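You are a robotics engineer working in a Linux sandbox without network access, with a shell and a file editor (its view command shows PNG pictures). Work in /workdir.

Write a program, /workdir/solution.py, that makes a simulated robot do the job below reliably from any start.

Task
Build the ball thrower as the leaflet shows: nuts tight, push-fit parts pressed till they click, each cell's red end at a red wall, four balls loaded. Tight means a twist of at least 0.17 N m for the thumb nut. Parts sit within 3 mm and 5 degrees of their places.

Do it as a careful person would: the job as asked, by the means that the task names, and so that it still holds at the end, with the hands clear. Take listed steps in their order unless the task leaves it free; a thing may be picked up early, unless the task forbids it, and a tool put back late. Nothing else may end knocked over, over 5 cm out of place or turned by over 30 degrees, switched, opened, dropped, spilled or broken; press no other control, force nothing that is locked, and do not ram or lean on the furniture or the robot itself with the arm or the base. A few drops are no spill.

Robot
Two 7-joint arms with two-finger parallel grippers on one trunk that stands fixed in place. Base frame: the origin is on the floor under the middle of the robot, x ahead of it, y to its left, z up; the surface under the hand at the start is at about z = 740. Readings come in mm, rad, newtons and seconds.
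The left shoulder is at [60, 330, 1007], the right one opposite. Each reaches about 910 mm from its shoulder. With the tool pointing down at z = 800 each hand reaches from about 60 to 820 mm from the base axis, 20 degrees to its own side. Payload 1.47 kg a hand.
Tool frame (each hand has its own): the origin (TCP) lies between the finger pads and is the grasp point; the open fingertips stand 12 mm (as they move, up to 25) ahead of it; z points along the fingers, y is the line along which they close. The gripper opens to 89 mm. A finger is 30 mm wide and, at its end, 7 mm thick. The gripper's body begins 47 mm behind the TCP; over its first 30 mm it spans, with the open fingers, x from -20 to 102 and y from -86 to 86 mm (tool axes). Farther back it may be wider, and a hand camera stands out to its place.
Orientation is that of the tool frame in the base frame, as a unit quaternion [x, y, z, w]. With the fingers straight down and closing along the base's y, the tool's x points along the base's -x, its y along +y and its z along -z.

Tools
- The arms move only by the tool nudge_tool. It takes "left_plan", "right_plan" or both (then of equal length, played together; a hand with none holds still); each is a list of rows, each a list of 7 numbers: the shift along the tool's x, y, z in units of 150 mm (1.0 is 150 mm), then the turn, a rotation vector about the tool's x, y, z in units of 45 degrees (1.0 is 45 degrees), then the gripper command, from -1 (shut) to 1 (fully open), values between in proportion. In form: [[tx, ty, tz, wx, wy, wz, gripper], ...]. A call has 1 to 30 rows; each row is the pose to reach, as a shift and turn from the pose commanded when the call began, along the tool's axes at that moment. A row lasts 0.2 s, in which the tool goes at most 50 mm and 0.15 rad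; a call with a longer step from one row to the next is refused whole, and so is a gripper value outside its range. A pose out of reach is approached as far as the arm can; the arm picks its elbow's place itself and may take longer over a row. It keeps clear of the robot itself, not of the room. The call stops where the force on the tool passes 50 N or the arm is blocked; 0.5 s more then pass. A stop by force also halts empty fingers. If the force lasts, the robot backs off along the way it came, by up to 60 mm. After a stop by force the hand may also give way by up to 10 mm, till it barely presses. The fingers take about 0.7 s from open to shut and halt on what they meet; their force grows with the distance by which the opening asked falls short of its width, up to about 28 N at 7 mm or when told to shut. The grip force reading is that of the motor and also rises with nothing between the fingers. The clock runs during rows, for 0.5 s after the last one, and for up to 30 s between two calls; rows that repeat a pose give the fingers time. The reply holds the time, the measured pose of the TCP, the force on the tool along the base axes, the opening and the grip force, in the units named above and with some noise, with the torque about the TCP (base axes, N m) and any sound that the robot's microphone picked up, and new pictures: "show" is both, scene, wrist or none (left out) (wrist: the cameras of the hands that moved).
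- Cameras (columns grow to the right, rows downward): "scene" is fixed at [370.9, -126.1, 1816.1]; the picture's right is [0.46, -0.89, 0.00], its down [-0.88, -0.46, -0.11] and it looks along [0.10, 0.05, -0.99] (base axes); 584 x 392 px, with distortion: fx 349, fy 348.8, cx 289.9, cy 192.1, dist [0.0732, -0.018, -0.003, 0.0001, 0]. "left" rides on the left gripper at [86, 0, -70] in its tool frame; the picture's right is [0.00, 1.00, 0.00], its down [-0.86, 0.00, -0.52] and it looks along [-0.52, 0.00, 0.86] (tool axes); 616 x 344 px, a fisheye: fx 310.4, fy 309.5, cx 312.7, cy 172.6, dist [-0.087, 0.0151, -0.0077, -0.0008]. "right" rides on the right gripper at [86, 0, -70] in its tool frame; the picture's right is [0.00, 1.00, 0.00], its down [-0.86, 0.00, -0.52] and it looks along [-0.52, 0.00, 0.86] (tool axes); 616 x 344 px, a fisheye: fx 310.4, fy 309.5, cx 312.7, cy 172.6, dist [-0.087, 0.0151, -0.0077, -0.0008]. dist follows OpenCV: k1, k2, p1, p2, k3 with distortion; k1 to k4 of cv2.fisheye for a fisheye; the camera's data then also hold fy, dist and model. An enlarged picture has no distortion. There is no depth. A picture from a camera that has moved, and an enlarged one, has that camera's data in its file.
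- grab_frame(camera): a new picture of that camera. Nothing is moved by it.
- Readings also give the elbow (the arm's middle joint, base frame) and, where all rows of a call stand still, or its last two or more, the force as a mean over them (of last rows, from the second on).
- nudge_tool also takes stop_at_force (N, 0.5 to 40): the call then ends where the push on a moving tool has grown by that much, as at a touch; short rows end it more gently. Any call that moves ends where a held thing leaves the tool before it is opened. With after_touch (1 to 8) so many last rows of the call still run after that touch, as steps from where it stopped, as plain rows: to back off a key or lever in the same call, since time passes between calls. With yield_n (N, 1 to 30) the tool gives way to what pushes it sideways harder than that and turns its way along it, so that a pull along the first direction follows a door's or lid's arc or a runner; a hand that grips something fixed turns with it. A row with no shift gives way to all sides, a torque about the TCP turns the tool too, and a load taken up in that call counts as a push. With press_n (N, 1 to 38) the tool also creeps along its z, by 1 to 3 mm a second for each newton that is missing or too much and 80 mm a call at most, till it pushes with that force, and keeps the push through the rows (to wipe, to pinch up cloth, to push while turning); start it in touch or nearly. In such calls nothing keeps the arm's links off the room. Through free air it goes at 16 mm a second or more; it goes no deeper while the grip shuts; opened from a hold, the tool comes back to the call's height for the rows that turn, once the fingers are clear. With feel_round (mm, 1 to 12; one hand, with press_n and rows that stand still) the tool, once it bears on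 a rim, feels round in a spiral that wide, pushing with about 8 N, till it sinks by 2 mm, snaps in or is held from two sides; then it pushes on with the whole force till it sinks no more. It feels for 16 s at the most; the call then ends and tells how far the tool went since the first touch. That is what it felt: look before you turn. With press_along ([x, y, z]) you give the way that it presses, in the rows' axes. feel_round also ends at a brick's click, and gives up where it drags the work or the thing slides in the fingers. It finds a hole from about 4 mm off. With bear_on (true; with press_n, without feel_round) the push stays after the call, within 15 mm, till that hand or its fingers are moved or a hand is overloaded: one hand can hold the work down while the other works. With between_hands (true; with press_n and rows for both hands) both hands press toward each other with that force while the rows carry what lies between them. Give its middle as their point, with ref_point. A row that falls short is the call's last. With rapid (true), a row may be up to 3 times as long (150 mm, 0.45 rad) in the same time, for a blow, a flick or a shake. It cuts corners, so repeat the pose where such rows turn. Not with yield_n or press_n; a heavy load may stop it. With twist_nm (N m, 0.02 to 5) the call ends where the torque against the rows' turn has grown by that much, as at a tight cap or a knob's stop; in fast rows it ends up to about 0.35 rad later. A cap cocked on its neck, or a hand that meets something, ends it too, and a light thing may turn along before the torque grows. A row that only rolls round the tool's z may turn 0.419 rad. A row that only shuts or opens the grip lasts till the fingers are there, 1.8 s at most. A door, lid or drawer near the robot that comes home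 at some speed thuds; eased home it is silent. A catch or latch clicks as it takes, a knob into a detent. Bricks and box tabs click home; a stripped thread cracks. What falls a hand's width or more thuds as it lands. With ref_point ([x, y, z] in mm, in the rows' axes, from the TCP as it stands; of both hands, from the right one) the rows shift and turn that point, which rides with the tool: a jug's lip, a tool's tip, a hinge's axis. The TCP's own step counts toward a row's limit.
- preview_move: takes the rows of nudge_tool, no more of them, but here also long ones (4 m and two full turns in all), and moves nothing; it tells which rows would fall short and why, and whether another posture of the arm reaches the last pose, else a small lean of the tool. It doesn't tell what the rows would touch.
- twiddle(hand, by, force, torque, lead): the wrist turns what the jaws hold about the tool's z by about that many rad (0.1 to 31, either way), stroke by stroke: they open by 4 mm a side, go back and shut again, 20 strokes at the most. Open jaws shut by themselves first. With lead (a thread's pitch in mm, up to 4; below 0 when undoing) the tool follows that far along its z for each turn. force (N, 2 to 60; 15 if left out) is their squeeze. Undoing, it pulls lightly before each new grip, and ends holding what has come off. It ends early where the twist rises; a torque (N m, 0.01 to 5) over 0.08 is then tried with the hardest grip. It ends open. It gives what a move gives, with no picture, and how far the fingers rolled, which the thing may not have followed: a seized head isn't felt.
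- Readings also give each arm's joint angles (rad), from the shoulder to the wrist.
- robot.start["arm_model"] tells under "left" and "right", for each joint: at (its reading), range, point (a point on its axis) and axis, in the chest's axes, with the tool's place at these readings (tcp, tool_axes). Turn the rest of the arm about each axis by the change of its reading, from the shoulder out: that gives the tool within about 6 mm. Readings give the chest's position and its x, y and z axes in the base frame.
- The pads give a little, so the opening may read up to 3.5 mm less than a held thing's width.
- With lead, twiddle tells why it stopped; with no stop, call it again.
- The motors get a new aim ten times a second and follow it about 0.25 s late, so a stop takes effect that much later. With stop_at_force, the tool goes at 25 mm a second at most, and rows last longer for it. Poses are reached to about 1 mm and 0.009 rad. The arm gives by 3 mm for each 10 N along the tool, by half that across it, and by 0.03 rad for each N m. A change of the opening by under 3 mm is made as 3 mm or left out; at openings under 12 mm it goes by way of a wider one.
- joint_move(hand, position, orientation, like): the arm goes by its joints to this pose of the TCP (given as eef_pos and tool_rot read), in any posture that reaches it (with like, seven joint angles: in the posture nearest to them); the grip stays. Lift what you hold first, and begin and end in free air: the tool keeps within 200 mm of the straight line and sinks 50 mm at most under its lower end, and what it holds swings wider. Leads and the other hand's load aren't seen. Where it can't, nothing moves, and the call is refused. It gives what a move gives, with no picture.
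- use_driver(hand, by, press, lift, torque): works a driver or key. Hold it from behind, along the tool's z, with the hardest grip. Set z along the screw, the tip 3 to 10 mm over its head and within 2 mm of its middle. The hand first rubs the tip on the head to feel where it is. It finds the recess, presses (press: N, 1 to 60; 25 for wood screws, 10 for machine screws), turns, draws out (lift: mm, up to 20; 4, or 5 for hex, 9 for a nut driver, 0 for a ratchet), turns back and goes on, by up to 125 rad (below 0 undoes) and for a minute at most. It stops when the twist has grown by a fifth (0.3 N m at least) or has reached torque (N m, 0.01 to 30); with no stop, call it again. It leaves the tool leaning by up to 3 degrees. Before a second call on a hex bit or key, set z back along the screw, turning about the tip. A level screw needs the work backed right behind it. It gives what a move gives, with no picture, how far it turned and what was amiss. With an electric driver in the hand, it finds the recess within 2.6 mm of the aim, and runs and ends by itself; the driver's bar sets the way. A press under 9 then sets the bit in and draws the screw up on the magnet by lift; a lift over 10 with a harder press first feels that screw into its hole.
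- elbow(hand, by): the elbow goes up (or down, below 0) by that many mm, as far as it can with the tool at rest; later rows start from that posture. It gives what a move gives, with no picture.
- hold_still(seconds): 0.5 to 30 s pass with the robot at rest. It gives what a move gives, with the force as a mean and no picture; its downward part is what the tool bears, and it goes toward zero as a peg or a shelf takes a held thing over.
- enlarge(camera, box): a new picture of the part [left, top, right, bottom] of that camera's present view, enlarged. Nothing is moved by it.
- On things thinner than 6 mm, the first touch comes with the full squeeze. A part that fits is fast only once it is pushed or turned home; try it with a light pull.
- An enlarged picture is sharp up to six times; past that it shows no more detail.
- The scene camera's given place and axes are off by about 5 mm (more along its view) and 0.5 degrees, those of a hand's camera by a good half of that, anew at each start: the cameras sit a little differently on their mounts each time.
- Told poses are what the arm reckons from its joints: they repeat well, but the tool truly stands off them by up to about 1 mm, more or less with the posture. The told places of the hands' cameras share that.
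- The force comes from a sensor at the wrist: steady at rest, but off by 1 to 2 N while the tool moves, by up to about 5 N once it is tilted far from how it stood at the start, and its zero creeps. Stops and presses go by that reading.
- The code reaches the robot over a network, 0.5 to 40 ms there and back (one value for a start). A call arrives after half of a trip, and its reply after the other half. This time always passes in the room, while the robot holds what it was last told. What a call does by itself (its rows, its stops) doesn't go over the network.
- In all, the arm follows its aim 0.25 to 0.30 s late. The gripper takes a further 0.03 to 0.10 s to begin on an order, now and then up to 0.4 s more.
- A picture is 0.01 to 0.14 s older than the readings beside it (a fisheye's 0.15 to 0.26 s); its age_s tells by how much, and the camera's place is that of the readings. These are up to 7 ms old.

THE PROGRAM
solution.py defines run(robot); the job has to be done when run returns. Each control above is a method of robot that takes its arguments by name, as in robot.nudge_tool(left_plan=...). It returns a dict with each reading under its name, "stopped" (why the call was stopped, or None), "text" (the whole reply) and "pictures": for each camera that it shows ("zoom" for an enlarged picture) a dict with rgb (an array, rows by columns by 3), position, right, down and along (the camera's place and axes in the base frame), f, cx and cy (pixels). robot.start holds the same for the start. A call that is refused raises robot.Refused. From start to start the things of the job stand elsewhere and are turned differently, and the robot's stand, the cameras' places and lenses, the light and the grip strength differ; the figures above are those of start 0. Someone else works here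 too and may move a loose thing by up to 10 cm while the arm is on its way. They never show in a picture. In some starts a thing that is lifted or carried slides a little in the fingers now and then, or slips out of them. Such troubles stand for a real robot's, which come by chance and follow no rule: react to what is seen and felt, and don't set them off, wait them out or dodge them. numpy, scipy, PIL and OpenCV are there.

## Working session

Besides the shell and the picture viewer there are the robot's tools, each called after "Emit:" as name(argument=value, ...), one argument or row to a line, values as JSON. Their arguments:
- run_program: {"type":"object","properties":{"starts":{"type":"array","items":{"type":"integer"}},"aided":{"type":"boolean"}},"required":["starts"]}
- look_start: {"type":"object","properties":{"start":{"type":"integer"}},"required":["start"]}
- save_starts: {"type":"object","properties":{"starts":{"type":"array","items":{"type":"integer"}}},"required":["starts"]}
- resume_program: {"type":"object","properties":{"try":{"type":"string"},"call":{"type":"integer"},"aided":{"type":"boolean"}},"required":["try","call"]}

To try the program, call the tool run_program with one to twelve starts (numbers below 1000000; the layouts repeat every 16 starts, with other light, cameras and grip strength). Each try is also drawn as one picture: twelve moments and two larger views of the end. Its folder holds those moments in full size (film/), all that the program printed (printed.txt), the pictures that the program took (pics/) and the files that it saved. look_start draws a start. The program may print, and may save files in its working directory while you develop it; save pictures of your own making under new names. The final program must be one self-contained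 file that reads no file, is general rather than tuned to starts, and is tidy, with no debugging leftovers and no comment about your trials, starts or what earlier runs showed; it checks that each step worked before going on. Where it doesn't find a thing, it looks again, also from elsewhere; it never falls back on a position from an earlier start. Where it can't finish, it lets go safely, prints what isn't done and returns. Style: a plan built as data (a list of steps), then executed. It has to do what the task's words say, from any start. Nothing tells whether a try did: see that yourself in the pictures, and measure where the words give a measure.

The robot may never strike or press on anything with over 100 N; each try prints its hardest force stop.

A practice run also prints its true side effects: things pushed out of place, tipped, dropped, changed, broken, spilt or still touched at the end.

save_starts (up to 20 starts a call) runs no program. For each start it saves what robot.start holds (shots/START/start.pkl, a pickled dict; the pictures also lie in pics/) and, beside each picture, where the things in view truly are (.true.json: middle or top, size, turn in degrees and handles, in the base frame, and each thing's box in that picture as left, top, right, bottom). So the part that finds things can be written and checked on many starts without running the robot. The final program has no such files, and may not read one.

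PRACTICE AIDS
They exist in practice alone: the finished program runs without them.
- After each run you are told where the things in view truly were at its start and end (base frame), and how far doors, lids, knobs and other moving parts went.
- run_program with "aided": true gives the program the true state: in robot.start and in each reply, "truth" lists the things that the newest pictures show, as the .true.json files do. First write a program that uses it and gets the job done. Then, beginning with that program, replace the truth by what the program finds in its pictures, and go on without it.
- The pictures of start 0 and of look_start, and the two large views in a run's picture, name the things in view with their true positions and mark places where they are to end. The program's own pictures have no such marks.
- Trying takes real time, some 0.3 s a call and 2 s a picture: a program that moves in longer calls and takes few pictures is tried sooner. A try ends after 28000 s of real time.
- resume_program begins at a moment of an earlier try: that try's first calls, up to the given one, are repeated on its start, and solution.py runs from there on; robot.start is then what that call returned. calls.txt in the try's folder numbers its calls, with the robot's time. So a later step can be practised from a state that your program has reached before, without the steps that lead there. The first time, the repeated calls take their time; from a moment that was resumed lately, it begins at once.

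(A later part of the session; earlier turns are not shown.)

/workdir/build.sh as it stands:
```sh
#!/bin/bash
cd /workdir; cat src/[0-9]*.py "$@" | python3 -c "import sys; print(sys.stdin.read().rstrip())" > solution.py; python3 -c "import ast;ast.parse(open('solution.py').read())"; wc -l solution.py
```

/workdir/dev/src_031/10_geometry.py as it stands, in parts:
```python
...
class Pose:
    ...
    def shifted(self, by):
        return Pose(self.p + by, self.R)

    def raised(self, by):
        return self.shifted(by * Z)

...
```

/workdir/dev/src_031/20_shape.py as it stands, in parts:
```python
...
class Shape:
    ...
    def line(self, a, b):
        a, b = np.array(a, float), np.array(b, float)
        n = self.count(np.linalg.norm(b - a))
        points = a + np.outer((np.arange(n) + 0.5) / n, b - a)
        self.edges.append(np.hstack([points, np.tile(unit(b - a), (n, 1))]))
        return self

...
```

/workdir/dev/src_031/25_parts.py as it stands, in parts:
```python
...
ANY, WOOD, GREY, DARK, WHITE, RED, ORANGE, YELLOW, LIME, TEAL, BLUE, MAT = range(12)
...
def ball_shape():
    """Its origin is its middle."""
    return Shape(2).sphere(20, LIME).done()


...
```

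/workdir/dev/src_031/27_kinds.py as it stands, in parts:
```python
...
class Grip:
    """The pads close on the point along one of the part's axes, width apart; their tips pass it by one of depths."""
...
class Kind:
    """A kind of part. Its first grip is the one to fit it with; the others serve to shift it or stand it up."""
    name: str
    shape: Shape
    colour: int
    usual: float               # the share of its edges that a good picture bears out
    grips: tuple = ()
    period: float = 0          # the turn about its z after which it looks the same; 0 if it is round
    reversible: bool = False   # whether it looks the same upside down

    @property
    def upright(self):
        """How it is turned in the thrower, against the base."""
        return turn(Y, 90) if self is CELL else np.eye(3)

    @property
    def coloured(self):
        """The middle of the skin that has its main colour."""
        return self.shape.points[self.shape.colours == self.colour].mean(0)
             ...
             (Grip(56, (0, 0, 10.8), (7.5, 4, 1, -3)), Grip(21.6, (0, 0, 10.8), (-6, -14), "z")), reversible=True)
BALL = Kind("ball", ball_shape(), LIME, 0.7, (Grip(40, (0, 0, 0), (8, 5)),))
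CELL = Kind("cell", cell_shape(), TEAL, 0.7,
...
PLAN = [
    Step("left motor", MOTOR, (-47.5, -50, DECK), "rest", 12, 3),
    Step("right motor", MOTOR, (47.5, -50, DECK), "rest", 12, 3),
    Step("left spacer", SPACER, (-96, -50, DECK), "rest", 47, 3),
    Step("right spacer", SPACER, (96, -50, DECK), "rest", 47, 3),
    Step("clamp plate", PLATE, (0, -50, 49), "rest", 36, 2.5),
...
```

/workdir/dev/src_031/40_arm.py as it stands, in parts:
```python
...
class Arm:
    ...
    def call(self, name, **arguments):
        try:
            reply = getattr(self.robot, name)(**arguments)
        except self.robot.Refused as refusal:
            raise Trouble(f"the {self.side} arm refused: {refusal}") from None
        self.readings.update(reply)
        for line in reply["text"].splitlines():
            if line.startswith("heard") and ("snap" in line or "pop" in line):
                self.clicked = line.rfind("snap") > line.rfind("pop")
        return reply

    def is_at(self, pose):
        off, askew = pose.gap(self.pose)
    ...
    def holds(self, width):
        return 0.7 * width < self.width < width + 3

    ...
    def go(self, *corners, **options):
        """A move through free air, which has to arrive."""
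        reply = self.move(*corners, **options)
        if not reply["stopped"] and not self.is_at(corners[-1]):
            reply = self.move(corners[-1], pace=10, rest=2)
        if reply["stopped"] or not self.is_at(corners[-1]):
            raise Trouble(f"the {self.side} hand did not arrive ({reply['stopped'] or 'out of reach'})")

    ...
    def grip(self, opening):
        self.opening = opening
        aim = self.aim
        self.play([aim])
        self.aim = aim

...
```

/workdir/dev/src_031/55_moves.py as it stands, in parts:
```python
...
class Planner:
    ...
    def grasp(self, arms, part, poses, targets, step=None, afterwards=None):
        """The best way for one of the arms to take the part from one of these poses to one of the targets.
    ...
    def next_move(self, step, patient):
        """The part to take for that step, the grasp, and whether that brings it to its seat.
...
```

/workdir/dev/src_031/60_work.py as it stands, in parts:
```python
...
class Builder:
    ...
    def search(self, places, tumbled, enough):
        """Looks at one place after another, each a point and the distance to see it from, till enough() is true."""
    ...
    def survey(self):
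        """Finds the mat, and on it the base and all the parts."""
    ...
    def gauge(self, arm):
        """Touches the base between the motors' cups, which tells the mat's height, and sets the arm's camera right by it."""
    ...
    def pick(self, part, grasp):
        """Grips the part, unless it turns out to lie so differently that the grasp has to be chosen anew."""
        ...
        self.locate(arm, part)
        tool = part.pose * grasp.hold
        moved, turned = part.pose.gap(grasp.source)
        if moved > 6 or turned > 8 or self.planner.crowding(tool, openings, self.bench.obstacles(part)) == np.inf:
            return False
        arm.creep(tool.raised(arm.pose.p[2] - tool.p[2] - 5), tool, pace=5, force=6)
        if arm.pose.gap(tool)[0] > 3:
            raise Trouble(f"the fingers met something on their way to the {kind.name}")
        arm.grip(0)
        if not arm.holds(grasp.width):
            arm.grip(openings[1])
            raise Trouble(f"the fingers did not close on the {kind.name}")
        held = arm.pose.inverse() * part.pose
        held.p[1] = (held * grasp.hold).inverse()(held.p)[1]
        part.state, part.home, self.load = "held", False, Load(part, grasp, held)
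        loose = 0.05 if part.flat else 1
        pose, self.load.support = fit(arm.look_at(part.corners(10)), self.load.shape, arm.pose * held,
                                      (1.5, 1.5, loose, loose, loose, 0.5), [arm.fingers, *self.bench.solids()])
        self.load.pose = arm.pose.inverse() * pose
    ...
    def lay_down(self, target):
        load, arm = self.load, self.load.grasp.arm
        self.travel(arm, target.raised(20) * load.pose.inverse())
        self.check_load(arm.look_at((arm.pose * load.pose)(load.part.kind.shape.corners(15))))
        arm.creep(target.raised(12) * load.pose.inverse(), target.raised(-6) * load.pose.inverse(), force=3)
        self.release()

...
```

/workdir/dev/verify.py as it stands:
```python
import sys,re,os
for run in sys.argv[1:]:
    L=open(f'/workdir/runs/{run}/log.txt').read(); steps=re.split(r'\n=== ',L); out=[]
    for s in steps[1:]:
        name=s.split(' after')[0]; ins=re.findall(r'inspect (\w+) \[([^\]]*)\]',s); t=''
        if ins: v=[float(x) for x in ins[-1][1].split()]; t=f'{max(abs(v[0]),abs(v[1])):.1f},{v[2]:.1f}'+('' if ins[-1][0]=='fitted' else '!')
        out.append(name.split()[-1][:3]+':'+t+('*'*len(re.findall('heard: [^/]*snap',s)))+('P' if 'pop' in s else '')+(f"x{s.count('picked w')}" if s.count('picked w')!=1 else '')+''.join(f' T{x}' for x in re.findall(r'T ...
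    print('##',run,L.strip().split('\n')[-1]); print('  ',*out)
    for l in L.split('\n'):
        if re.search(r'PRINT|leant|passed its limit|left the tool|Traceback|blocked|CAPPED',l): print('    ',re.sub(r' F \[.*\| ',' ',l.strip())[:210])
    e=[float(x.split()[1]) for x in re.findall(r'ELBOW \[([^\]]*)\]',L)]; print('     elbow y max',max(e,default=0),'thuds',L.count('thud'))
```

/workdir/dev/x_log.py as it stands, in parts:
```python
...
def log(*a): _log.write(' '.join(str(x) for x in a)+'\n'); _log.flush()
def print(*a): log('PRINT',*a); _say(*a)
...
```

```bash
cd /workdir; cat src/55_moves.py
```

```text
# ---------------------------------------------------------------- choosing poses and ways for the hands

def cheapest(costs, surcharge, tries=24):
    """The least cost and its index, once surcharge(index) is added; that is worked out only where it matters."""
    best = (np.inf, None)
    for place in np.argsort(costs, axis=None)[:tries]:
        index = np.unravel_index(place, costs.shape)
        if costs[index] >= best[0]:
            break
        best = min(best, (costs[index] + surcharge(index), index), key=lambda option: option[0])
    return best


def arched(way, lift, slope):
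    """The way with each pose lifted by that much at least, and so that it rises and falls no steeper than the slope."""
    apart = np.linalg.norm(way.p[:, None, :2] - way.p[:, :2], axis=-1)
    return Pose(np.c_[way.p[:, :2], (way.p[:, 2] + lift - slope * apart).max(1)], way.R)


@functools.lru_cache(maxsize=None)
def holds(kind, count):
    """The ways to hold a part by its first grips: the tool's poses in its frame, their widths and their costs."""
    found, frames = [], {"x": turn(Z, 90), "y": np.eye(3), "z": turn(X, 90)}
    for (order, grip), flip, pitch, aside in itertools.product(
            enumerate(kind.grips[:count]), (0, 180), range(-180, 180, 10), (0, -5, 5, -9, 9)):
        R = frames[grip.axis] @ down(flip, pitch)
        for rank, depth in enumerate(grip.depths if kind.period == 360 or grip.axis == "z" or not flip else ()):
            pose = Pose(grip.point + R @ [aside, 0, depth - finger_reach(grip.width)], R)
            if clearance(pose(hand_shape(round(grip.width + 3)).points), [(kind.shape, Pose())], 1) > 0.5:
                found.append((pose, grip.width, 0.5 * order + 0.8 * rank + abs(aside) / 8))
    poses, widths, costs = zip(*found)
    return Pose.stack(poses), np.array(widths), np.array(costs)


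@dataclass
class Grasp:
    """A way to carry a part from the pose source to the pose target; hold is the tool's pose in the part's frame."""
    cost: float = np.inf
    arm: Arm = None
    hold: Pose = None
    width: float = 0
    opening: float = 0    # of the fingers on their way to it
    source: Pose = None
    target: Pose = None

    @property
    def lean(self):
        """How far the tool leans at the target (degrees)."""
        return angle_between((self.target * self.hold).R[:, 2], -Z)


class Planner:
    def __init__(self, bench, arms):
        self.bench, self.arms = bench, arms

    def strain(self, arm, tools):
        """The arm's strain at these poses, and more where hand or forearm is beside the mat: a wall may stand there."""
        bulk = self.bench.mat.inverse()(tools.each(np.array([(25, 0, -80), (0, 0, -400)])))
        beside = abs(bulk[..., 0]).max(-1) - self.bench.mat_size[0] / 2
        return arm.strain(tools) + np.where(beside < 40, np.maximum(0, beside + 25) / 15, np.inf)

    def crowding(self, tool, openings, solids, held=None):
        """How tight the room is for the hand on its way down to that pose; infinite if it would touch something.

        held: the solid that it grips there, which the open fingers have to pass.
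        """
        bench, hands = self.bench, [tool(hand_shape(round(opening)).points) for opening in openings]
        if held and clearance(np.vstack([hands[-1][::2] + rise * Z for rise in (7, 15, 30, 50)]), [held], 1) < 0.5:
            return np.inf
        points = np.vstack(hands)
        near_leaflet = max(0, bench.into_leaflet(points[::5]).max())
        points = points[points[:, 2] < bench.level + 250]
        room = clearance(np.vstack([points, points[::3] + 20 * Z, points[::3] + 45 * Z]), solids)
        return np.inf if room < 0.6 or near_leaflet > 50 else 3 / room - 3 / 8 + near_leaflet / 8

    def effort(self, arm, tools, widths, rise, floor, slack=0):
        """What it costs the arm to stand at these poses and that far above them, with the fingers widths apart.

        Where the fingertips would reach under the floor, by slack at most, the part has to be let go from higher up.
        """
        height, (nod, roll, dip) = tools.p[..., 2] - floor, np.moveaxis(tools.R[..., 2, :], -1, 0)
        tips = height + dip * (finger_reach(widths) - 0.6) - 15.6 * abs(nod) - (widths / 2 + 6) * abs(roll)
        body = height + np.minimum(111 * nod - 61 * dip - 16 * abs(roll), -55 * nod - 78 * dip - 51 * abs(roll))
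        possible = (dip < -0.48) & (abs(roll) < 0.3) & (tips > 0.6 - slack) & (body > 6 + np.minimum(tips, 0))
        strain = np.full(dip.shape, np.inf)
        strain[possible] = np.maximum(self.strain(arm, tools[possible]), arm.strain(tools[possible].raised(rise)))
        return strain + np.degrees(np.arccos(np.clip(-dip, -1, 1))) / 15 + 5 * abs(roll) + np.maximum(0, -tips) / 2

    def grasp(self, arms, part, poses, targets, step=None, afterwards=None):
        """The best way for one of the arms to take the part from one of these poses to one of the targets.

        With a step, the target is its seat; else they are places on the mat, and afterwards is what each costs later on.
        """
        if not (poses and targets):
            return Grasp()
        kind, level, solids = part.kind, self.bench.level, self.bench.obstacles(part)
        hold, widths, own = holds(kind, 1 if step else None)
        sources = Pose.stack([each for pose in poses for each in kind.likenesses(Pose(pose.p) if kind is BALL else pose)])
        tools = sources[None] * hold[:, None]
        floor = min(level, poses[0](kind.shape.points)[:, 2].min() + 1.5)
        picks = np.array([self.effort(arm, tools, widths[:, None], 45, floor) for arm in arms])
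        for missed in part.missed:
            alike = (abs(tools.R[..., 1] @ missed.R[:, 1]) > 0.85) & (tools.R[..., 2] @ missed.R[:, 2] > 0.93)
            picks += 4 * alike * np.maximum(0, 1 - np.linalg.norm(tools.p - missed.p, axis=-1) / 30)
        usable = np.isfinite(picks).any((0, 2))
        hold, widths, own, picks = hold[usable], widths[usable], own[usable], picks[:, usable]
        ends = [kind.likenesses(target) for target in targets]
        later = 0 if afterwards is None else np.repeat(afterwards, [len(each) for each in ends])
        ends, rise = Pose.stack(sum(ends, [])), step.entry + 12 if step else 20
        tools = ends[None] * hold[:, None]
        puts = np.array([self.effort(arm, tools, widths[:, None], rise, level, 6) for arm in arms]) + later
        least, chosen = own + picks.min(-1) + puts.min(-1), {}

        @functools.lru_cache(maxsize=None)
        def tightness(poses, k, way, gaps):
            return self.crowding(poses[k] * hold[way], widths[way] + (0, gaps), solids, (kind.shape, poses[k]))

        def surcharge(index):
            for gaps, extra in ((14, 0), (7, 2)):
                pick, source = cheapest(picks[index], lambda k: tightness(sources, k, index[1], gaps))
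                if source is not None:
                    put, end = cheapest(puts[index], lambda k: tightness(ends, k, index[1], 8))
                    chosen[index] = source, end, gaps
                    return own[index[1]] + extra + pick + put - least[index]
            return np.inf

        cost, index = cheapest(least, surcharge, 400)
        if index is None:
            return Grasp()
        (source, end, gaps), width = chosen[index], widths[index[1]]
        return Grasp(cost, arms[index[0]], hold[index[1]], width, width + gaps, sources[source], ends[end])

    def ease(self, part, pose, grasp):
        """What it would cost to take the part at that pose in the way of the grasp."""
        tools, solids = Pose.stack(part.kind.likenesses(pose)) * grasp.hold, self.bench.solids(part)
        return cheapest(self.effort(grasp.arm, tools, grasp.width, 45, self.bench.level),
                        lambda k: self.crowding(tools[k], (grasp.width + 14,), solids), 4)[0]

    def relay(self, part, step, seat, direct):
        """A grasp that sets the part down on the mat, in the place and the way up that leave the least to do.

        It works back from the seat: first the way up that the part has there, then those that are a quarter turn from it.
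        """
        kind, goals, costs = part.kind, [], []
        for R in sorted(rests(kind), key=kind.tilt):
            if kind.tilt(R) > kind.tilt(part.pose.R) + (1 if direct.arm else 45):
                break
            yaws = range(0, 360, 30) if kind.period or abs(R[2, 2]) < 0.9 else [0]
            places = [resting(kind.shape, turn(Z, yaw) @ R, spot, self.bench.level)
                      for spot in self.bench.free_spots(part, R) for yaw in yaws]
            onward = [self.grasp([arm], part, places, goals, None, costs) if goals else self.grasp([arm], part, places, [seat], step)
                      for arm in self.arms]
            onward = [each for each in onward if each.arm and (goals or not direct.arm or each.lean + 15 <= direct.lean)]
            if onward:
                eased = [(place, min(self.ease(part, place, each) + each.cost for each in onward)) for place in places]
                eased = [(each.source, each.cost + 9) for each in onward] + [each for each in eased if each[1] < np.inf]
                places, later = map(list, zip(*eased))
                grasp = self.grasp(self.arms, part, [part.pose], places, None, later)
                if grasp.arm:
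                    return grasp
                goals, costs = goals + places, costs + later
            elif not goals:
                break
        return Grasp()

    def next_move(self, step, patient):
        """The part to take for that step, the grasp, and whether that brings it to its seat.

        If patient, it would rather be set down and taken afresh than be fitted with a leaning hand.
        """
        seat = self.bench.base.pose * step.handover
        parts = sorted(self.bench.those("loose", kind=step.kind), key=lambda part: step.kind.tilt(part.pose.R))
        parts = [part for part in parts if self.bench.over_base(part.middle)] or parts
        part, direct = min(((part, self.grasp(self.arms, part, [part.pose], [seat], step)) for part in parts),
                           key=lambda option: option[1].cost)
        if not direct.arm or patient and direct.lean > 15 and step.kind is not BALL:
            relay = self.relay(part, step, seat, direct)
            if relay.arm:
                return part, relay, False
        return part, direct, True

    def drag(self, part):
        """An arm, a pose in which its shut fingertips touch the part's top, and a shift toward more room."""
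        points, solids = part.pose(part.kind.shape.points), self.bench.solids(part)
        top = points[points[:, 2] > points[:, 2].max() - 1].mean(0)
        shifts = [turn(Z, yaw) @ (25, 0, 0) for yaw in range(0, 360, 20)]
        room = [clearance(points[::3] + shift + 6 * Z, solids) + clearance(top[None] + shift, solids, 50) / 10
                - max(0, self.bench.off_mat(top + shift) + 30) / 5 for shift in shifts]
        shift = shifts[np.argsort(room)[-1 - len(part.missed) % 5]]
        tools = Pose.stack([Pose(top + finger_reach(0) * Z, down(yaw)) for yaw in range(0, 360, 15)])
        return *self.stand(tools, 0, solids, costs=2 - 2 * abs(tools.R[..., 0] @ unit(shift))), shift

    def stand(self, tools, opening, solids, arms=None, costs=0.0):
        """The best arm and the best of the poses for a hand to stand at."""
        arms = arms or self.arms
        efforts = np.array([self.strain(arm, tools) + costs for arm in arms])
        _, index = cheapest(efforts, lambda index: self.crowding(tools[index[1:]], (opening,), solids), 60)
        if index is None:
            raise Trouble("neither hand can get there")
        return arms[index[0]], tools[index[1:]]

    def viewpoint(self, point, distance, avoid=(), arms=None, along=None):
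        """An arm and a pose from which its camera sees the point well, from another side than the cameras to avoid."""
        sight = CAMERA.p + distance * np.array([-0.326, 0, 0.946])
        turns = [down(yaw, pitch) for yaw in range(0, 360, 15) for pitch in (-30, -15, 0, 15, 30)]
        tools = Pose.stack([Pose(point - R @ sight, R) for R in turns])
        rays = unit(tools.R @ (sight - CAMERA.p))
        costs = angle_between(rays, -Z) / 40 if along is None else angle_between(rays, along) / 8
        costs = costs + angle_between(tools.R[..., 2], -Z) / 40
        for eye in avoid:
            costs = costs + np.maximum(0, 30 - angle_between(rays, point - eye)) / 10
        return self.stand(tools, FULL_OPENING, self.bench.solids(), arms, costs)

    def fingertips(self, part, arms=None):
        """An arm and a pose in which its fingertips touch the part where it can be pressed."""
        x, z, gap = part.step.top
        point = self.bench.base.pose(np.add(part.step.place, (x, 0, z + self.bench.misfit(part, part.step)[1])))
        turns = [down(yaw, pitch) for yaw in range(0, 360, 15) for pitch in (0, -10, 10, -20, 20, -30, 30)]
        tools = Pose.stack([Pose(point - R @ (-14 * np.sign(R[2, 0].round(3)), 0, finger_reach(gap) - 0.6), R) for R in turns])
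        return self.stand(tools, gap, self.bench.solids(part), arms, angle_between(tools.R[..., 2], -Z) / 5)

    def route(self, arm, goal):
        """Corners of an empty hand's way to the goal. It gives the loose things a wide berth: they may have been moved."""
        way = in_steps([arm.aim, *arm.sweep(arm.aim, goal)], 25, 15)
        hand = way.each(hand_shape(round(arm.opening)).points[::5])
        lift = (self.bench.skyline(28, 124)(hand) + 17 - hand[..., 2]).max(1)
        arch = arched(way, np.maximum(lift, 0), 0.5)
        return [arch[0], *arch, arch[-1], goal]

    def carry(self, arm, goal, shape, held):
        """Corners of the way on which a held shape is least high over the mat and least long over other things.

        Each way tried steps aside into a lane, follows that, and steps to the goal; it turns on one of these legs.
        """
        bench, start, skyline = self.bench, arm.aim, self.bench.skyline(18, 18)
        turns, across = [start.R, *(corner.R for corner in arm.sweep(start, goal))], bench.mat.R[:, 1]

        def laid_out(out, back, turning, thinned):
            places = [start.p, start.p + out * across, goal.p + back * across, goal.p]
            corners = [*(Pose(place, start.R) for place in places[:turning]),
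                       *map(Pose, np.linspace(places[turning], places[turning + 1], len(turns)), turns),
                       *(Pose(place, goal.R) for place in places[turning + 2:])]
            way = in_steps([a for a, b in zip(corners, corners[1:]) if max(a.gap(b)) > 0.01] + [goal], 17, 8)
            load = way.each(held(spread_over(shape.points, 600 // thinned)))
            body = np.hstack([load, way.each(hand_shape(round(arm.width)).points[::3 * thinned])])
            lift, covered = (skyline(body) + 12 - body[..., 2]).max(1), skyline(load).max(1) > bench.level + 9
            lift[[0, -1]] = np.maximum(lift[[0, -1]], (17, 0))
            for k in np.flatnonzero(covered[:-1] & covered[1:])[::-1]:
                lift[k] = max(lift[k], lift[k + 1] + way.p[k + 1, 2] - way.p[k, 2])
            arch = arched(way, lift, 5)
            fall = load[..., 2].min(1) + arch.p[:, 2] - way.p[:, 2] - bench.level
            risk = (fall * (1 + 2 * covered) + 15 * np.minimum(self.strain(arm, arch), 500)
                    + 3 * np.maximum(0, bench.off_mat(load.mean(1)) + 20)
                    + 10 * np.maximum(0, bench.into_leaflet(body).max(1)))
            return risk.sum() + risk[1:] @ abs(np.diff(arch.p[:, 2])) / 17, arch

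        best = min(itertools.product(range(-120, 121, 40), range(-150, 151, 50), range(3)),
                   key=lambda choice: laid_out(*choice, 8)[0])
        arch = laid_out(*best, 1)[1]
        return [arch[0], *arch, arch[-1], goal]
```

```bash
cd /workdir; python3 - <<'E'
import re
p='src/27_kinds.py'; s=open(p).read()
s=s.replace('''    reversible: bool = False   # whether it looks the same upside down
''','''    reversible: bool = False   # whether it looks the same upside down
    shut: float = 0            # the opening asked of the fingers to grip it; a full squeeze would crack a hollow ball
''')
s=s.replace('BALL = Kind("ball", ball_shape(), LIME, 0.7, (Grip(40, (0, 0, 0), (8, 5)),))','BALL = Kind("ball", ball_shape(), LIME, 0.7, (Grip(40, (0, 0, 0), (8, 5)),), shut=36)')
open(p,'w').write(s)
p='src/60_work.py'; s=open(p).read()
s=s.replace('''        arm.grip(0)
        if not arm.holds(grasp.width):
            arm.grip(openings[1])''','''        arm.grip(kind.shut)
        if not arm.holds(grasp.width):
            arm.grip(openings[1])''')
open(p,'w').write(s)
E
cat > dev/x_ball.py <<'E'
T0=time.time(); CAP=2000
def run(robot):
    b=Builder(robot); b.survey()
    for arm in b.arms[:1]: b.gauge(arm)
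    st=PLAN[16]
    def say(tag,arm): log(tag,'asked',arm.opening,'w',arm.width,'f',arm.readings[arm.side+'_grasp_force'])
    for shut in (36,37,35,34):
        BALL.shut=shut
        part,g,direct=b.planner.next_move(st,True); arm=g.arm
        if not b.pick(part,g): continue
        say('picked',arm)
        a=arm.aim; arm.go(a.raised(60),pace=18,rest=2); say('lifted',arm)
        arm.go(a.raised(60).shifted((-100,0,0)),a.raised(60),pace=18,rest=2); say('moved',arm)
        b.lay_down(g.source)
        arm.go(arm.aim.raised(40),rest=2); arm.grip(54); arm.grip(shut); say('empty',arm); arm.go(arm.aim.raised(20),rest=2); say('empty',arm); arm.grip(54)
    log('END')
E
./build.sh dev/x_log.py dev/x_ball.py
```

```text
2272 solution.py
```

Emit:
run_program(
  starts=[21,28],
)

```text
start 21: the program ran to its end; ended at 165 s after 115 calls; force stops 0; side effects: none; picture: runs/033_start21/film.png
truly, at the start (base frame, mm): thrower base middle [561.0, 156.0, 781.0], turned -89.0 degrees; clamp plate middle [600.0, -13.0, 760.0], turned 1.0 degrees; motor middle [562.0, 326.0, 781.0], turned -89.0 degrees; spacer middle [497.0, 324.0, 764.0], turned -89.0 degrees; motor middle [560.0, 386.0, 781.0], turned -89.0 degrees; spacer middle [495.0, 379.0, 764.0], turned -89.0 degrees; practice ball middle [638.0, 478.0, 768.0], turned -89.0 degrees; practice ball middle [640.0, 408.0, 768.0], turned -89.0 degrees; practice ball middle [708.0, 480.0, 768.0], turned -89.0 degrees; practice ball middle [710.0, 410.0, 768.0], turned -89.0 degrees; thumb nut middle [499.0, 444.0, 755.0], turned -89.0 degrees; flywheel middle [722.0, -85.0, 759.0], turned -89.0 degrees; lithium cell middle [515.0, -175.0, 757.0], turned -89.0 degrees; thumb nut middle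 [497.0, 504.0, 755.0], turned -89.0 degrees; flywheel middle [725.0, -175.0, 759.0], turned -89.0 degrees; lithium cell middle [570.0, -174.0, 757.0], turned -89.0 degrees
truly, at the end (base frame, mm): thrower base middle [561.0, 156.0, 781.0], turned -89.0 degrees; clamp plate middle [601.0, -13.0, 760.0], turned 1.0 degrees; motor middle [562.0, 326.0, 781.0], turned -89.0 degrees; spacer middle [497.0, 324.0, 764.0], turned -89.0 degrees; motor middle [560.0, 386.0, 781.0], turned -89.0 degrees; spacer middle [495.0, 379.0, 764.0], turned -89.0 degrees; practice ball middle [638.0, 478.0, 768.0], turned -93.0 degrees; practice ball middle [640.0, 408.0, 768.0], turned -89.0 degrees; practice ball middle [708.0, 480.0, 768.0], turned -89.0 degrees; practice ball middle [710.0, 410.0, 768.0], turned -89.0 degrees; thumb nut middle [499.0, 444.0, 755.0], turned -89.0 degrees; flywheel middle [722.0, -85.0, 759.0], turned -89.0 degrees; lithium cell middle [515.0, -175.0, 757.0], turned -89.0 degrees; thumb nut middle [497.0, 504.0, 755.0], turned -89.0 degrees; flywheel middle [725.0, -175.0, 759.0], turned -89.0 degrees; lithium cell middle [570.0, -174.0, 757.0], turned -89.0 degrees

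start 28: the program ran to its end; ended at 163 s after 114 calls; force stops 0; side effects: none; picture: runs/033_start28/film.png
truly, at the start (base frame, mm): thrower base middle [612.0, -86.0, 781.0], turned -92.0 degrees; clamp plate middle [641.0, -257.0, 760.0], turned -2.0 degrees; motor middle [623.0, 83.0, 781.0], turned -92.0 degrees; spacer middle [558.0, 86.0, 764.0], turned -92.0 degrees; motor middle [625.0, 143.0, 781.0], turned -92.0 degrees; spacer middle [560.0, 141.0, 764.0], turned -92.0 degrees; practice ball middle [708.0, 230.0, 768.0], turned -92.0 degrees; practice ball middle [706.0, 161.0, 768.0], turned -92.0 degrees; practice ball middle [778.0, 228.0, 768.0], turned -92.0 degrees; practice ball middle [776.0, 158.0, 768.0], turned -92.0 degrees; thumb nut middle [567.0, 206.0, 755.0], turned -92.0 degrees; flywheel middle [758.0, -337.0, 759.0], turned -92.0 degrees; lithium cell middle [545.0, -414.0, 757.0], turned -92.0 degrees; thumb nut middle [570.0, 266.0, 755.0], turned -92.0 degrees; flywheel middle [755.0, -427.0, 759.0], turned -92.0 degrees; lithium cell middle [600.0, -416.0, 757.0], turned -92.0 degrees
truly, at the end (base frame, mm): thrower base middle [612.0, -86.0, 781.0], turned -92.0 degrees; clamp plate middle [641.0, -257.0, 760.0], turned -2.0 degrees; motor middle [623.0, 83.0, 781.0], turned -92.0 degrees; spacer middle [558.0, 86.0, 764.0], turned -92.0 degrees; motor middle [625.0, 143.0, 781.0], turned -92.0 degrees; spacer middle [560.0, 141.0, 764.0], turned -92.0 degrees; practice ball middle [708.0, 231.0, 768.0], turned -90.0 degrees; practice ball middle [706.0, 161.0, 768.0], turned -91.0 degrees; practice ball middle [778.0, 228.0, 768.0], turned -92.0 degrees; practice ball middle [776.0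, 158.0, 768.0], turned -92.0 degrees; thumb nut middle [567.0, 206.0, 755.0], turned -92.0 degrees; flywheel middle [758.0, -337.0, 759.0], turned -92.0 degrees; lithium cell middle [545.0, -414.0, 757.0], turned -92.0 degrees; thumb nut middle [570.0, 266.0, 755.0], turned -92.0 degrees; flywheel middle [755.0, -427.0, 759.0], turned -92.0 degrees; lithium cell middle [600.0, -416.0, 757.0], turned -92.0 degrees
```

```bash
cd /workdir; for r in 033_start21 033_start28; do grep "asked \|picked\|load moved\|heard\|left the" runs/$r/log.txt | cut -c1-200; done; sed -n '/=== 4/,/=== 5/p' runs/032_start28/log.txt | cut -c1-250;  sed -n '/=== 6/,/=== 7/p' runs/032_start22/log.txt | cut -c1-200 | head -30
```

```text
     #48 [69.8]  {} p [638.2 477.  784. ] F [-0.1 -0.3  0.1] M [ 0.05 -0.02  0.  ] w 37.6 | stopped in row 1 (left hand): the held thing left the tool; the commanded pose is now the measured one / ELB
picked asked 36 w 37.6 f 2.9
lifted asked 36 w 37.2 f 2.6
moved asked 36 w 37.2 f 2.9
empty asked 36 w 35.6 f 0.2
empty asked 36 w 35.6 f 0.0
picked asked 37 w 37.6 f 1.7
lifted asked 37 w 37.6 f 1.8
moved asked 37 w 37.6 f 1.5
empty asked 37 w 37.2 f 0.0
empty asked 37 w 37.2 f 0.0
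picked asked 35 w 37.6 f 0.3
lifted asked 35 w 36.4 f 4.1
moved asked 35 w 36.4 f 3.1
empty asked 35 w 34.4 f 0.0
empty asked 35 w 34.4 f 0.0
picked asked 34 w 36.0 f 4.8
lifted asked 34 w 36.0 f 4.7
moved asked 34 w 36.0 f 4.2
empty asked 34 w 34.4 f 0.0
empty asked 34 w 34.4 f 0.1
picked asked 36 w 37.6 f 1.9
lifted asked 36 w 37.6 f 3.0
moved asked 36 w 37.6 f 2.2
empty asked 36 w 36.0 f 0.1
empty asked 36 w 36.0 f 0.0
picked asked 37 w 38.0 f 1.4
lifted asked 37 w 38.0 f 1.7
moved asked 37 w 38.0 f 1.7
empty asked 37 w 37.6 f 0.1
empty asked 37 w 37.6 f 0.1
picked asked 34 w 36.0 f 5.0
lifted asked 34 w 36.0 f 4.1
moved asked 34 w 36.0 f 4.1
empty asked 34 w 34.5 f 0.0
empty asked 34 w 34.5 f 0.2
=== 4 clamp plate after call 134 t=236.5 real 396
  plan right cost 4.5 lean 0,0 w 42 from [171.91  35.75   9.35] up [-0.  0.  1.] cpu 0.2
  #137 [244.4] looked round right eye [174.72 125.05 119.93] missing [] cpu 0.0 level 748.8
  #138 located clamp plate [172.2   35.63  14.9 ] flat False sup 0.35
     #139 [247.0]  {'stop_at_force': 6} p [ 642.4 -257.4  778.7] F [0.  0.1 0.2] M [-0.02 -0.02  0.  ] w 56.0 | 
  [248.5] picked w 42.0 in hand vs plan [-0.47 -0.41  0.65  0.29  0.28  0.19] sup 0.79
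     #142 [250.2]  {} p [ 608.8 -256.   793.3] F [0.2 0.  0.2] M [0.   0.   0.01] w 0.0 | stopped in row 5 (right hand): the held thing left the tool; the commanded pose is now the measured one
PRINT clamp plate: the right hand did not arrive (stopped in row 5 (right hand): the held thing left the tool; the commanded pose is now the measured one)
   #146 identify clamp plate at [169.64  25.7   14.76] up [-0.   -0.01 -1.  ] sup 0.93 match 0.87 flat False sure True cpu 7.5
  #145 [257.0] looked round right eye [ 97.55 -40.24 236.54] missing [] cpu 8.3 level 748.8
  plan right cost 4.5 lean 1,0 w 42 from [169.64  25.7   14.76] up [-0.   -0.01 -1.  ] cpu 0.0
     #148 [275.2]  {'stop_at_force': 6} p [ 631.4 -255.   799.9] F [ 0.1  0.1 -0.3] M [ 0.   -0.01  0.01] w 56.0 | 
  #149 [275.2] looked round right eye [171.85 115.58 121.43] missing [] cpu 0.0 level 748.8
  #150 located clamp plate [170.83  27.06  15.16] flat False sup 0.36
     #151 [277.8]  {'stop_at_force': 6} p [ 633.5 -256.4  778.1] F [-0.1  0.3 -0.1] M [-0.02 -0.05  0.  ] w 56.0 | 
  [279.4] picked w 42.0 in hand vs plan [-0.16 -0.17  0.32 -0.24 -0.04 -0.23] sup 0.73
  #155 base [ 0.22  1.66 -0.38] camera dz 0.3 sup 0.62 0.62 level 748.8
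  #155 load moved [-0.15  0.42  0.33 -0.18  0.06  0.05] sup [0.73] w 42.0
     #156 [286.7]  {'stop_at_force': 4.0} p [562.5 -82.6 856.7] F [ 0.3  0.  -0.6] M [0.01 0.02 0.  ] w 42.0 | 
     #157 [290.2]  {'stop_at_force': 4.0} p [562.2 -82.2 817.5] F [ 0.1 -0.3  2.5] M [-0.12  0.01  0.  ] w 42.0 | 
     #158 [292.2]  {'press_n': 1, 'yield_n': 1.5} p [561.9 -82.3 817.6] F [0.2 0.  0.3] M [-0.06  0.    0.01] w 42.0 | 
      pressed to [-0.3  -0.23  0.02  0.22  0.01 -0.  ]
  inserted True clicked False off [-0.3  -0.23  0.02  0.22  0.01 -0.  ]
  #161 base [ 0.33  0.12 -0.01] camera dz -0.5 sup 0.50 0.50 level 748.8
  #161 [294.7] inspect fitted [-0.63 -0.02  0.07  0.22 -0.01 -0.01] sup 0.83 (1.19) match 0.88 view 0.78
=== 5 left thumb nut after call 161 t=294.7 real 497
=== 6 right thumb nut after call 232 t=388.4 real 680
  plan left cost 4.4 lean 0,0 w 25 from [-286.1   -52.53    1.89] up [0.01 0.   1.  ] cpu 0.1
   #235 GONE thumb nut [-286.1   -52.53    1.89]
   #236 identify thumb nut at [-340.04   31.39    0.02] up [0. 0. 1.] sup 0.28 match 0.83 flat True sure False cpu 0.4
  #235 [397.7] looked round left eye [-213.49 -107.13  127.87] missing ['thumb nut'] cpu 0.5 level 748.5
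PRINT right thumb nut: the thumb nut is not where it was
   #240 identify thumb nut at [-328.65   20.34    0.26] up [-0.  0.  1.] sup 0.67 match 0.97 flat True sure True cpu 1.7
  #239 [402.2] looked round left eye [-212.41  -97.14  238.07] missing [] cpu 1.9 level 748.5
  plan left cost 4.6 lean 0,0 w 25 from [-328.65   20.34    0.26] up [-0.  0.  1.] cpu 0.1
     #242 [411.2]  {'stop_at_force': 6} p [538.4 242.1 801.5] F [-0.1 -0.2  0.1] M [ 0.01 -0.03  0.  ] w 38.4 | 
  #243 [411.2] looked round left eye [-249.54  -22.17  126.41] missing [] cpu 0.0 level 748.5
  #244 located thumb nut [-328.58   20.76    0.73] flat True sup 0.67
     #245 [413.2]  {'stop_at_force': 6} p [539.1 241.9 778.4] F [-0.2 -0.6  0.1] M [ 0.08 -0.02 -0.01] w 38.4 | 
  [414.1] picked w 24.4 in hand vs plan [-0.16  0.42 -0.54  0.16  0.33 -0.05] sup 0.68
  #250 base [ 1.31 -1.22  0.05] camera dz -1.4 sup 0.41 0.40 level 748.5
  #250 load moved [-0.1  -0.1   0.1   0.    0.06 -0.01] sup [0.65] w 24.4
     #251 [424.9]  {'stop_at_force': 4.0} p [ 472.5 -185.2  845.2] F [-0.2 -0.6  0.3] M [ 0.09 -0.03  0.  ] w 24.4 | 
     #252 [426.8]  {'stop_at_force': 4.0} p [ 472.2 -184.2  838.2] F [-0.1 -0.5  0.3] M [ 0.11 -0.04  0.02] w 24.4 | stopped in row 7 (left hand): touch
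      touch at [-0.71 -0.25  6.51  0.05 -0.28  0.47]
     #253 [428.7]  {'press_n': 1, 'yield_n': 1.5} p [ 472.2 -184.2  838.2] F [ 0.5 -0.7  0.3] M [0.06 0.   0.02] w 24.4 | 
      pressed to [-0.71 -0.25  6.51  0.05 -0.28  0.47]
  inserted True clicked False off [-0.71 -0.25  6.51  0.05 -0.28  0.47]
  #256 base [-1.3   0.56 -0.48] camera dz -1.6 sup 0.47 0.46 level 748.5
  #256 [431.2] inspect fitted [ 1.11 -0.17  6.65 -0.14  0.12  0.  ] sup 0.68 (1.04) match 0.97 view 1.00
     #257 [437.0]  {} p [ 478.1  309.8 1008. ] F [-0.1 -0.2  0. ] M [ 0.02 -0.01  0.01] w 33.2 | ELBOW [  55.8  345.9 1303.9] j1 0.328
     #258 [438.1] joint_move {'hand': 'left'} p [ 479.6  309.9 1007.1] F [-0.4 -0.3  0.2] M [ 0.04 -0.06 -0.01] w 33.2 | 
     #259 [439.9] joint_move {'hand': 'left'} p [ 249.9  354.8 1006.6] F [ 0.  -0.3 -0.2] M [0.03 0.   0.  ] w 33.2 | 
     #260 [441.7] joint_move {'hand': 'right'} p [ 480.4 -309.8 1007.1] F [ 0.1 -0.4 -0.3] M [0.08 0.01 0.  ] w 49.6 | 
     #262 [448.8]  {'stop_at_force': 6} p [ 472.2 -184.1  858.5] F [ 0.1 -0.3 -0.3] M [0.06 0.02 0.  ] w 33.6 | 
  #265 base [ 1.75 -2.8   0.42] camera dz -0.8 sup 0.52 0.52 level 748.5
```

```bash
cd /workdir; sed -i 's/for shut in (36,37,35,34)/for shut in (32,32,30,30,30,28,28,26)/' dev/x_ball.py; ./build.sh dev/x_log.py dev/x_ball.py
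```

```text
2272 solution.py
```

Emit:
run_program(
  starts=[21,28],
)

```text
start 21: the program ran to its end; ended at 269 s after 187 calls; force stops 0; side effects: none; picture: runs/034_start21/film.png
truly, at the start (base frame, mm): thrower base middle [561.0, 156.0, 781.0], turned -89.0 degrees; clamp plate middle [600.0, -13.0, 760.0], turned 1.0 degrees; motor middle [562.0, 326.0, 781.0], turned -89.0 degrees; spacer middle [497.0, 324.0, 764.0], turned -89.0 degrees; motor middle [560.0, 386.0, 781.0], turned -89.0 degrees; spacer middle [495.0, 379.0, 764.0], turned -89.0 degrees; practice ball middle [638.0, 478.0, 768.0], turned -89.0 degrees; practice ball middle [640.0, 408.0, 768.0], turned -89.0 degrees; practice ball middle [708.0, 480.0, 768.0], turned -89.0 degrees; practice ball middle [710.0, 410.0, 768.0], turned -89.0 degrees; thumb nut middle [499.0, 444.0, 755.0], turned -89.0 degrees; flywheel middle [722.0, -85.0, 759.0], turned -89.0 degrees; lithium cell middle [515.0, -175.0, 757.0], turned -89.0 degrees; thumb nut middle [497.0, 504.0, 755.0], turned -89.0 degrees; flywheel middle [725.0, -175.0, 759.0], turned -89.0 degrees; lithium cell middle [570.0, -174.0, 757.0], turned -89.0 degrees
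truly, at the end (base frame, mm): thrower base middle [561.0, 156.0, 781.0], turned -89.0 degrees; clamp plate middle [600.0, -13.0, 760.0], turned 1.0 degrees; motor middle [562.0, 326.0, 781.0], turned -89.0 degrees; spacer middle [497.0, 324.0, 764.0], turned -89.0 degrees; motor middle [560.0, 386.0, 781.0], turned -89.0 degrees; spacer middle [495.0, 379.0, 764.0], turned -89.0 degrees; practice ball middle [638.0, 478.0, 768.0], turned -87.0 degrees; practice ball middle [640.0, 408.0, 768.0], turned -89.0 degrees; practice ball middle [708.0, 480.0, 768.0], turned -89.0 degrees; practice ball middle [710.0, 410.0, 768.0], turned -89.0 degrees; thumb nut middle [499.0, 444.0, 755.0], turned -89.0 degrees; flywheel middle [722.0, -85.0, 759.0], turned -89.0 degrees; lithium cell middle [515.0, -175.0, 757.0], turned -89.0 degrees; thumb nut middle [497.0, 504.0, 755.0], turned -89.0 degrees; flywheel middle [725.0, -175.0, 759.0], turned -89.0 degrees; lithium cell middle [570.0, -174.0, 757.0], turned -89.0 degrees

start 28: the program ran to its end; ended at 286 s after 200 calls; force stops 0; side effects: none; picture: runs/034_start28/film.png
truly, at the start (base frame, mm): thrower base middle [612.0, -86.0, 781.0], turned -92.0 degrees; clamp plate middle [641.0, -257.0, 760.0], turned -2.0 degrees; motor middle [623.0, 83.0, 781.0], turned -92.0 degrees; spacer middle [558.0, 86.0, 764.0], turned -92.0 degrees; motor middle [625.0, 143.0, 781.0], turned -92.0 degrees; spacer middle [560.0, 141.0, 764.0], turned -92.0 degrees; practice ball middle [708.0, 230.0, 768.0], turned -92.0 degrees; practice ball middle [706.0, 161.0, 768.0], turned -92.0 degrees; practice ball middle [778.0, 228.0, 768.0], turned -92.0 degrees; practice ball middle [776.0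, 158.0, 768.0], turned -92.0 degrees; thumb nut middle [567.0, 206.0, 755.0], turned -92.0 degrees; flywheel middle [758.0, -337.0, 759.0], turned -92.0 degrees; lithium cell middle [545.0, -414.0, 757.0], turned -92.0 degrees; thumb nut middle [570.0, 266.0, 755.0], turned -92.0 degrees; flywheel middle [755.0, -427.0, 759.0], turned -92.0 degrees; lithium cell middle [600.0, -416.0, 757.0], turned -92.0 degrees
truly, at the end (base frame, mm): thrower base middle [612.0, -86.0, 781.0], turned -92.0 degrees; clamp plate middle [641.0, -257.0, 760.0], turned -2.0 degrees; motor middle [623.0, 83.0, 781.0], turned -92.0 degrees; spacer middle [558.0, 86.0, 764.0], turned -92.0 degrees; motor middle [625.0, 143.0, 781.0], turned -92.0 degrees; spacer middle [560.0, 141.0, 764.0], turned -92.0 degrees; practice ball middle [708.0, 231.0, 768.0], turned -95.0 degrees; practice ball middle [705.0, 161.0, 768.0], turned -94.0 degrees; practice ball middle [778.0, 228.0, 768.0], turned -92.0 degrees; practice ball middle [775.0, 158.0, 768.0], turned -92.0 degrees; thumb nut middle [567.0, 206.0, 755.0], turned -92.0 degrees; flywheel middle [758.0, -337.0, 759.0], turned -92.0 degrees; lithium cell middle [545.0, -414.0, 757.0], turned -92.0 degrees; thumb nut middle [570.0, 266.0, 755.0], turned -92.0 degrees; flywheel middle [755.0, -427.0, 759.0], turned -92.0 degrees; lithium cell middle [600.0, -416.0, 757.0], turned -92.0 degrees
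```

```bash
cd /workdir; for r in 034_start21 034_start28; do grep "asked \|heard\|left the" runs/$r/log.txt | cut -c1-200; done
```

```text
picked asked 32 w 34.4 f 10.7
lifted asked 32 w 35.2 f 7.5
moved asked 32 w 35.2 f 8.0
empty asked 32 w 32.0 f 0.0
empty asked 32 w 32.0 f 0.0
picked asked 32 w 34.8 f 8.3
lifted asked 32 w 34.8 f 8.6
moved asked 32 w 34.8 f 8.7
empty asked 32 w 31.6 f 0.0
empty asked 32 w 31.6 f 0.0
picked asked 30 w 34.0 f 12.1
lifted asked 30 w 34.0 f 12.2
moved asked 30 w 34.0 f 12.5
empty asked 30 w 30.0 f 0.1
empty asked 30 w 30.0 f 0.2
picked asked 30 w 34.4 f 12.5
lifted asked 30 w 34.4 f 12.4
moved asked 30 w 34.4 f 12.5
empty asked 30 w 30.0 f 0.1
empty asked 30 w 30.0 f 0.0
picked asked 30 w 34.4 f 12.1
lifted asked 30 w 34.4 f 11.9
moved asked 30 w 34.4 f 13.0
empty asked 30 w 30.0 f 0.0
empty asked 30 w 30.0 f 0.1
picked asked 28 w 34.0 f 13.6
lifted asked 28 w 34.0 f 16.8
moved asked 28 w 34.0 f 16.3
empty asked 28 w 28.4 f 0.1
empty asked 28 w 28.4 f 0.0
picked asked 28 w 33.5 f 16.8
lifted asked 28 w 33.5 f 17.2
moved asked 28 w 33.5 f 17.1
empty asked 28 w 28.4 f 0.0
empty asked 28 w 28.4 f 0.1
picked asked 26 w 33.5 f 17.3
lifted asked 26 w 33.2 f 25.3
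moved asked 26 w 33.2 f 25.9
empty asked 26 w 26.4 f 0.1
empty asked 26 w 26.4 f 0.0
picked asked 32 w 35.2 f 7.2
lifted asked 32 w 35.2 f 6.8
moved asked 32 w 35.2 f 6.9
empty asked 32 w 32.0 f 0.1
empty asked 32 w 32.0 f 0.1
picked asked 32 w 35.2 f 6.4
lifted asked 32 w 35.2 f 7.0
moved asked 32 w 35.2 f 7.0
empty asked 32 w 32.4 f 0.0
empty asked 32 w 32.4 f 0.1
picked asked 30 w 34.5 f 10.4
lifted asked 30 w 34.5 f 10.8
moved asked 30 w 34.5 f 9.8
empty asked 30 w 30.4 f 0.0
empty asked 30 w 30.4 f 0.0
picked asked 30 w 34.5 f 9.6
lifted asked 30 w 34.5 f 9.8
moved asked 30 w 34.5 f 10.0
empty asked 30 w 30.4 f 0.1
empty asked 30 w 30.4 f 0.1
picked asked 30 w 34.5 f 10.1
lifted asked 30 w 34.5 f 10.2
moved asked 30 w 34.5 f 10.3
empty asked 30 w 30.4 f 0.2
empty asked 30 w 30.4 f 0.0
picked asked 28 w 34.1 f 15.4
lifted asked 28 w 34.1 f 16.3
moved asked 28 w 34.1 f 15.2
empty asked 28 w 28.3 f 0.1
empty asked 28 w 28.3 f 0.0
picked asked 28 w 34.5 f 12.8
lifted asked 28 w 34.1 f 15.4
moved asked 28 w 34.1 f 15.5
empty asked 28 w 28.3 f 0.0
empty asked 28 w 28.3 f 0.2
picked asked 26 w 33.5 f 17.2
lifted asked 26 w 33.5 f 16.7
moved asked 26 w 33.5 f 16.9
empty asked 26 w 26.4 f 0.1
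empty asked 26 w 26.4 f 0.1
```

```bash
cd /workdir; python3 - <<'E'
p='src/27_kinds.py'; s=open(p).read()
s=s.replace('shut=36)','shut=30)')
open(p,'w').write(s)
p='src/40_arm.py'; s=open(p).read()
s=s.replace('''        return 0.7 * width < self.width < width + 3''','''        return max(0.7 * width, self.opening + 2) < self.width < width + 3''')
s=s.replace('''                self.clicked = line.rfind("snap") > line.rfind("pop")
''','''                self.clicked = line.rfind("snap") > line.rfind("pop")
            if "crack" in line or "leant" in line:
                print("Mind:", line)
''')
open(p,'w').write(s)
E
sed -i "s/PRINT|leant/PRINT|crack|leant/" dev/verify.py
sed -n '/=== 11/,/=== 12/p' runs/032_start22/log.txt | cut -c1-250; grep -n "base \[" runs/032_start22/log.txt | awk '{print}' | python3 -c "
import sys,re
for l in sys.stdin:
    v=[float(x) for x in re.search(r'base \[([^\]]*)\]',l).group(1).split()]
    if max(map(abs,v))>2.5: print(l.strip())
"; grep -n "===" runs/032_start22/log.txt | cut -c1-60
```

```text
=== 11 control board after call 389 t=663.8 real 1255
  plan right cost 4.5 lean 0,0 w 30 from [246.21  42.7   -0.14] up [0. 0. 1.] cpu 0.3
  #391 [669.0] looked round right eye [161.24  33.96 133.56] missing [] cpu 0.0 level 748.5
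  #392 located control board [245.73  42.77  -0.07] flat True sup 0.52
     #393 [671.6]  {'stop_at_force': 6} p [ 538.8 -346.   779.3] F [ 0.4 -0.1 -0.1] M [0.03 0.05 0.01] w 44.0 | 
  [672.6] picked w 28.0 in hand vs plan [-0.56 -0.38 -2.06 -0.07 -0.13  0.28] sup 0.42
  #397 base [-0.21 -0.66 -0.02] camera dz 0.4 sup 0.85 0.85 level 748.5
  #397 load moved [-1.56 -0.2   1.13  0.4   4.95  0.49] sup [0.38, 0.47] w 28.0
     #398 [678.5]  {'stop_at_force': 4.0} p [ 542.3 -175.8  810.3] F [ 0.3 -0.2 -0.3] M [0.05 0.03 0.01] w 28.0 | 
     #399 [680.0]  {'stop_at_force': 4.0} p [ 542.  -175.4  806.4] F [ 0.4 -0.1 -0.3] M [0.   0.05 0.  ] w 28.0 | stopped in row 5 (right hand): touch
      touch at [-0.06  0.03  5.22  0.09  0.05 -0.17]
     #400 [682.0]  {'press_n': 7, 'yield_n': 1.5} p [ 542.  -176.3  805.8] F [ 0.8 -1.8  6.4] M [0.1  0.09 0.01] w 28.0 | 
      pressed to [ 0.84  0.08  4.62  0.33  0.45 -0.26]
     #401 [698.7]  {'press_n': 22, 'feel_round': 2} p [ 542.7 -177.4  800.9] F [-1.4 -1.5  8.4] M [0.05 0.02 0.26] w 28.0 | the right tool went since the first touch: [0.5, -1.2, -4.6]
      pressed to [ 1.9   0.83 -0.28  1.86  1.22  0.89]
     #402 [700.6]  {'press_n': 22, 'yield_n': 1.5} p [ 542.  -178.1  800. ] F [-0.7 -1.9 19.8] M [ 0.43 -0.1   0.32] w 28.0 | heard: snap
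      pressed to [ 2.64  0.17 -1.18  1.    2.45  1.01]
     #403 [702.5]  {'press_n': 1, 'yield_n': 1.5} p [ 540.  -178.5  800.5] F [1.7 1.8 0.5] M [0.21 0.   0.43] w 28.0 | 
      pressed to [ 3.14 -1.81 -0.68  1.17  1.31  1.73]
  inserted True clicked True off [ 3.14 -1.81 -0.68  1.17  1.31  1.73]
  TWIST 0.43
  #406 base [-0.28 -1.48 -0.61] camera dz 0.8 sup 0.87 0.87 level 748.5
  #406 [705.0] inspect fitted [ 0.28 -0.08 -0.03 -0.28  0.55 -0.22] sup 0.48 (0.95) match 0.72 view 0.99
=== 12 knob after call 406 t=705.0 real 1351
83:  #94 base [-0.18 -2.57  0.13] camera dz 0.1 sup 0.42 0.42 level 748.5
102:  #112 base [ 0.27  3.12 -0.19] camera dz -0.8 sup 0.46 0.46 level 748.5
121:  #131 base [ 0.37 -3.04 -0.09] camera dz 0.1 sup 0.62 0.62 level 748.5
232:  #265 base [ 1.75 -2.8   0.42] camera dz -0.8 sup 0.52 0.52 level 748.5
426:  #462 base [-0.6  -2.94  0.36] camera dz 0.2 sup 0.44 0.44 level 748.5
467:  #508 base [ 0.46  2.85 -0.17] camera dz -1.1 sup 0.42 0.42 level 748.5
44:=== 0 left motor after call 52 t=67.3 real 135
74:=== 1 right motor after call 82 t=129.2 real 226
93:=== 2 left spacer after call 100 t=166.6 real 274
112:=== 3 right spacer after call 118 t=201.2 real 324
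131:=== 4 clamp plate after call 137 t=239.9 real 383
147:=== 5 left thumb nut after call 151 t=265.7 real 429
203:=== 6 right thumb nut after call 232 t=388.4 real 680
263:=== 7 left flywheel after call 316 t=527.9 real 962
280:=== 8 right flywheel after call 333 t=560.4 real 1037
299:=== 9 front cell after call 351 t=594.7 real 1113
321:=== 10 back cell after call 370 t=629.4 real 1181
343:=== 11 control board after call 389 t=663.8 real 1255
366:=== 12 knob after call 406 t=705.0 real 1351
384:=== 13 servo after call 421 t=727.2 real 1393
404:=== 14 feeder after call 438 t=754.3 real 1449
433:=== 15 tube after call 468 t=809.1 real 1541
456:=== 16 first ball after call 491 t=844.4 real 1613
472:=== 17 second ball after call 513 t=890.8 real 1678
484:=== 18 third ball after call 527 t=916.7 real 1717
495:=== 19 fourth ball after call 541 t=944.7 real 1763
```

```bash
cd /workdir; cp -r src dev/src_035; ./build.sh dev/x_log.py dev/x_run.py
```

```text
2345 solution.py
```

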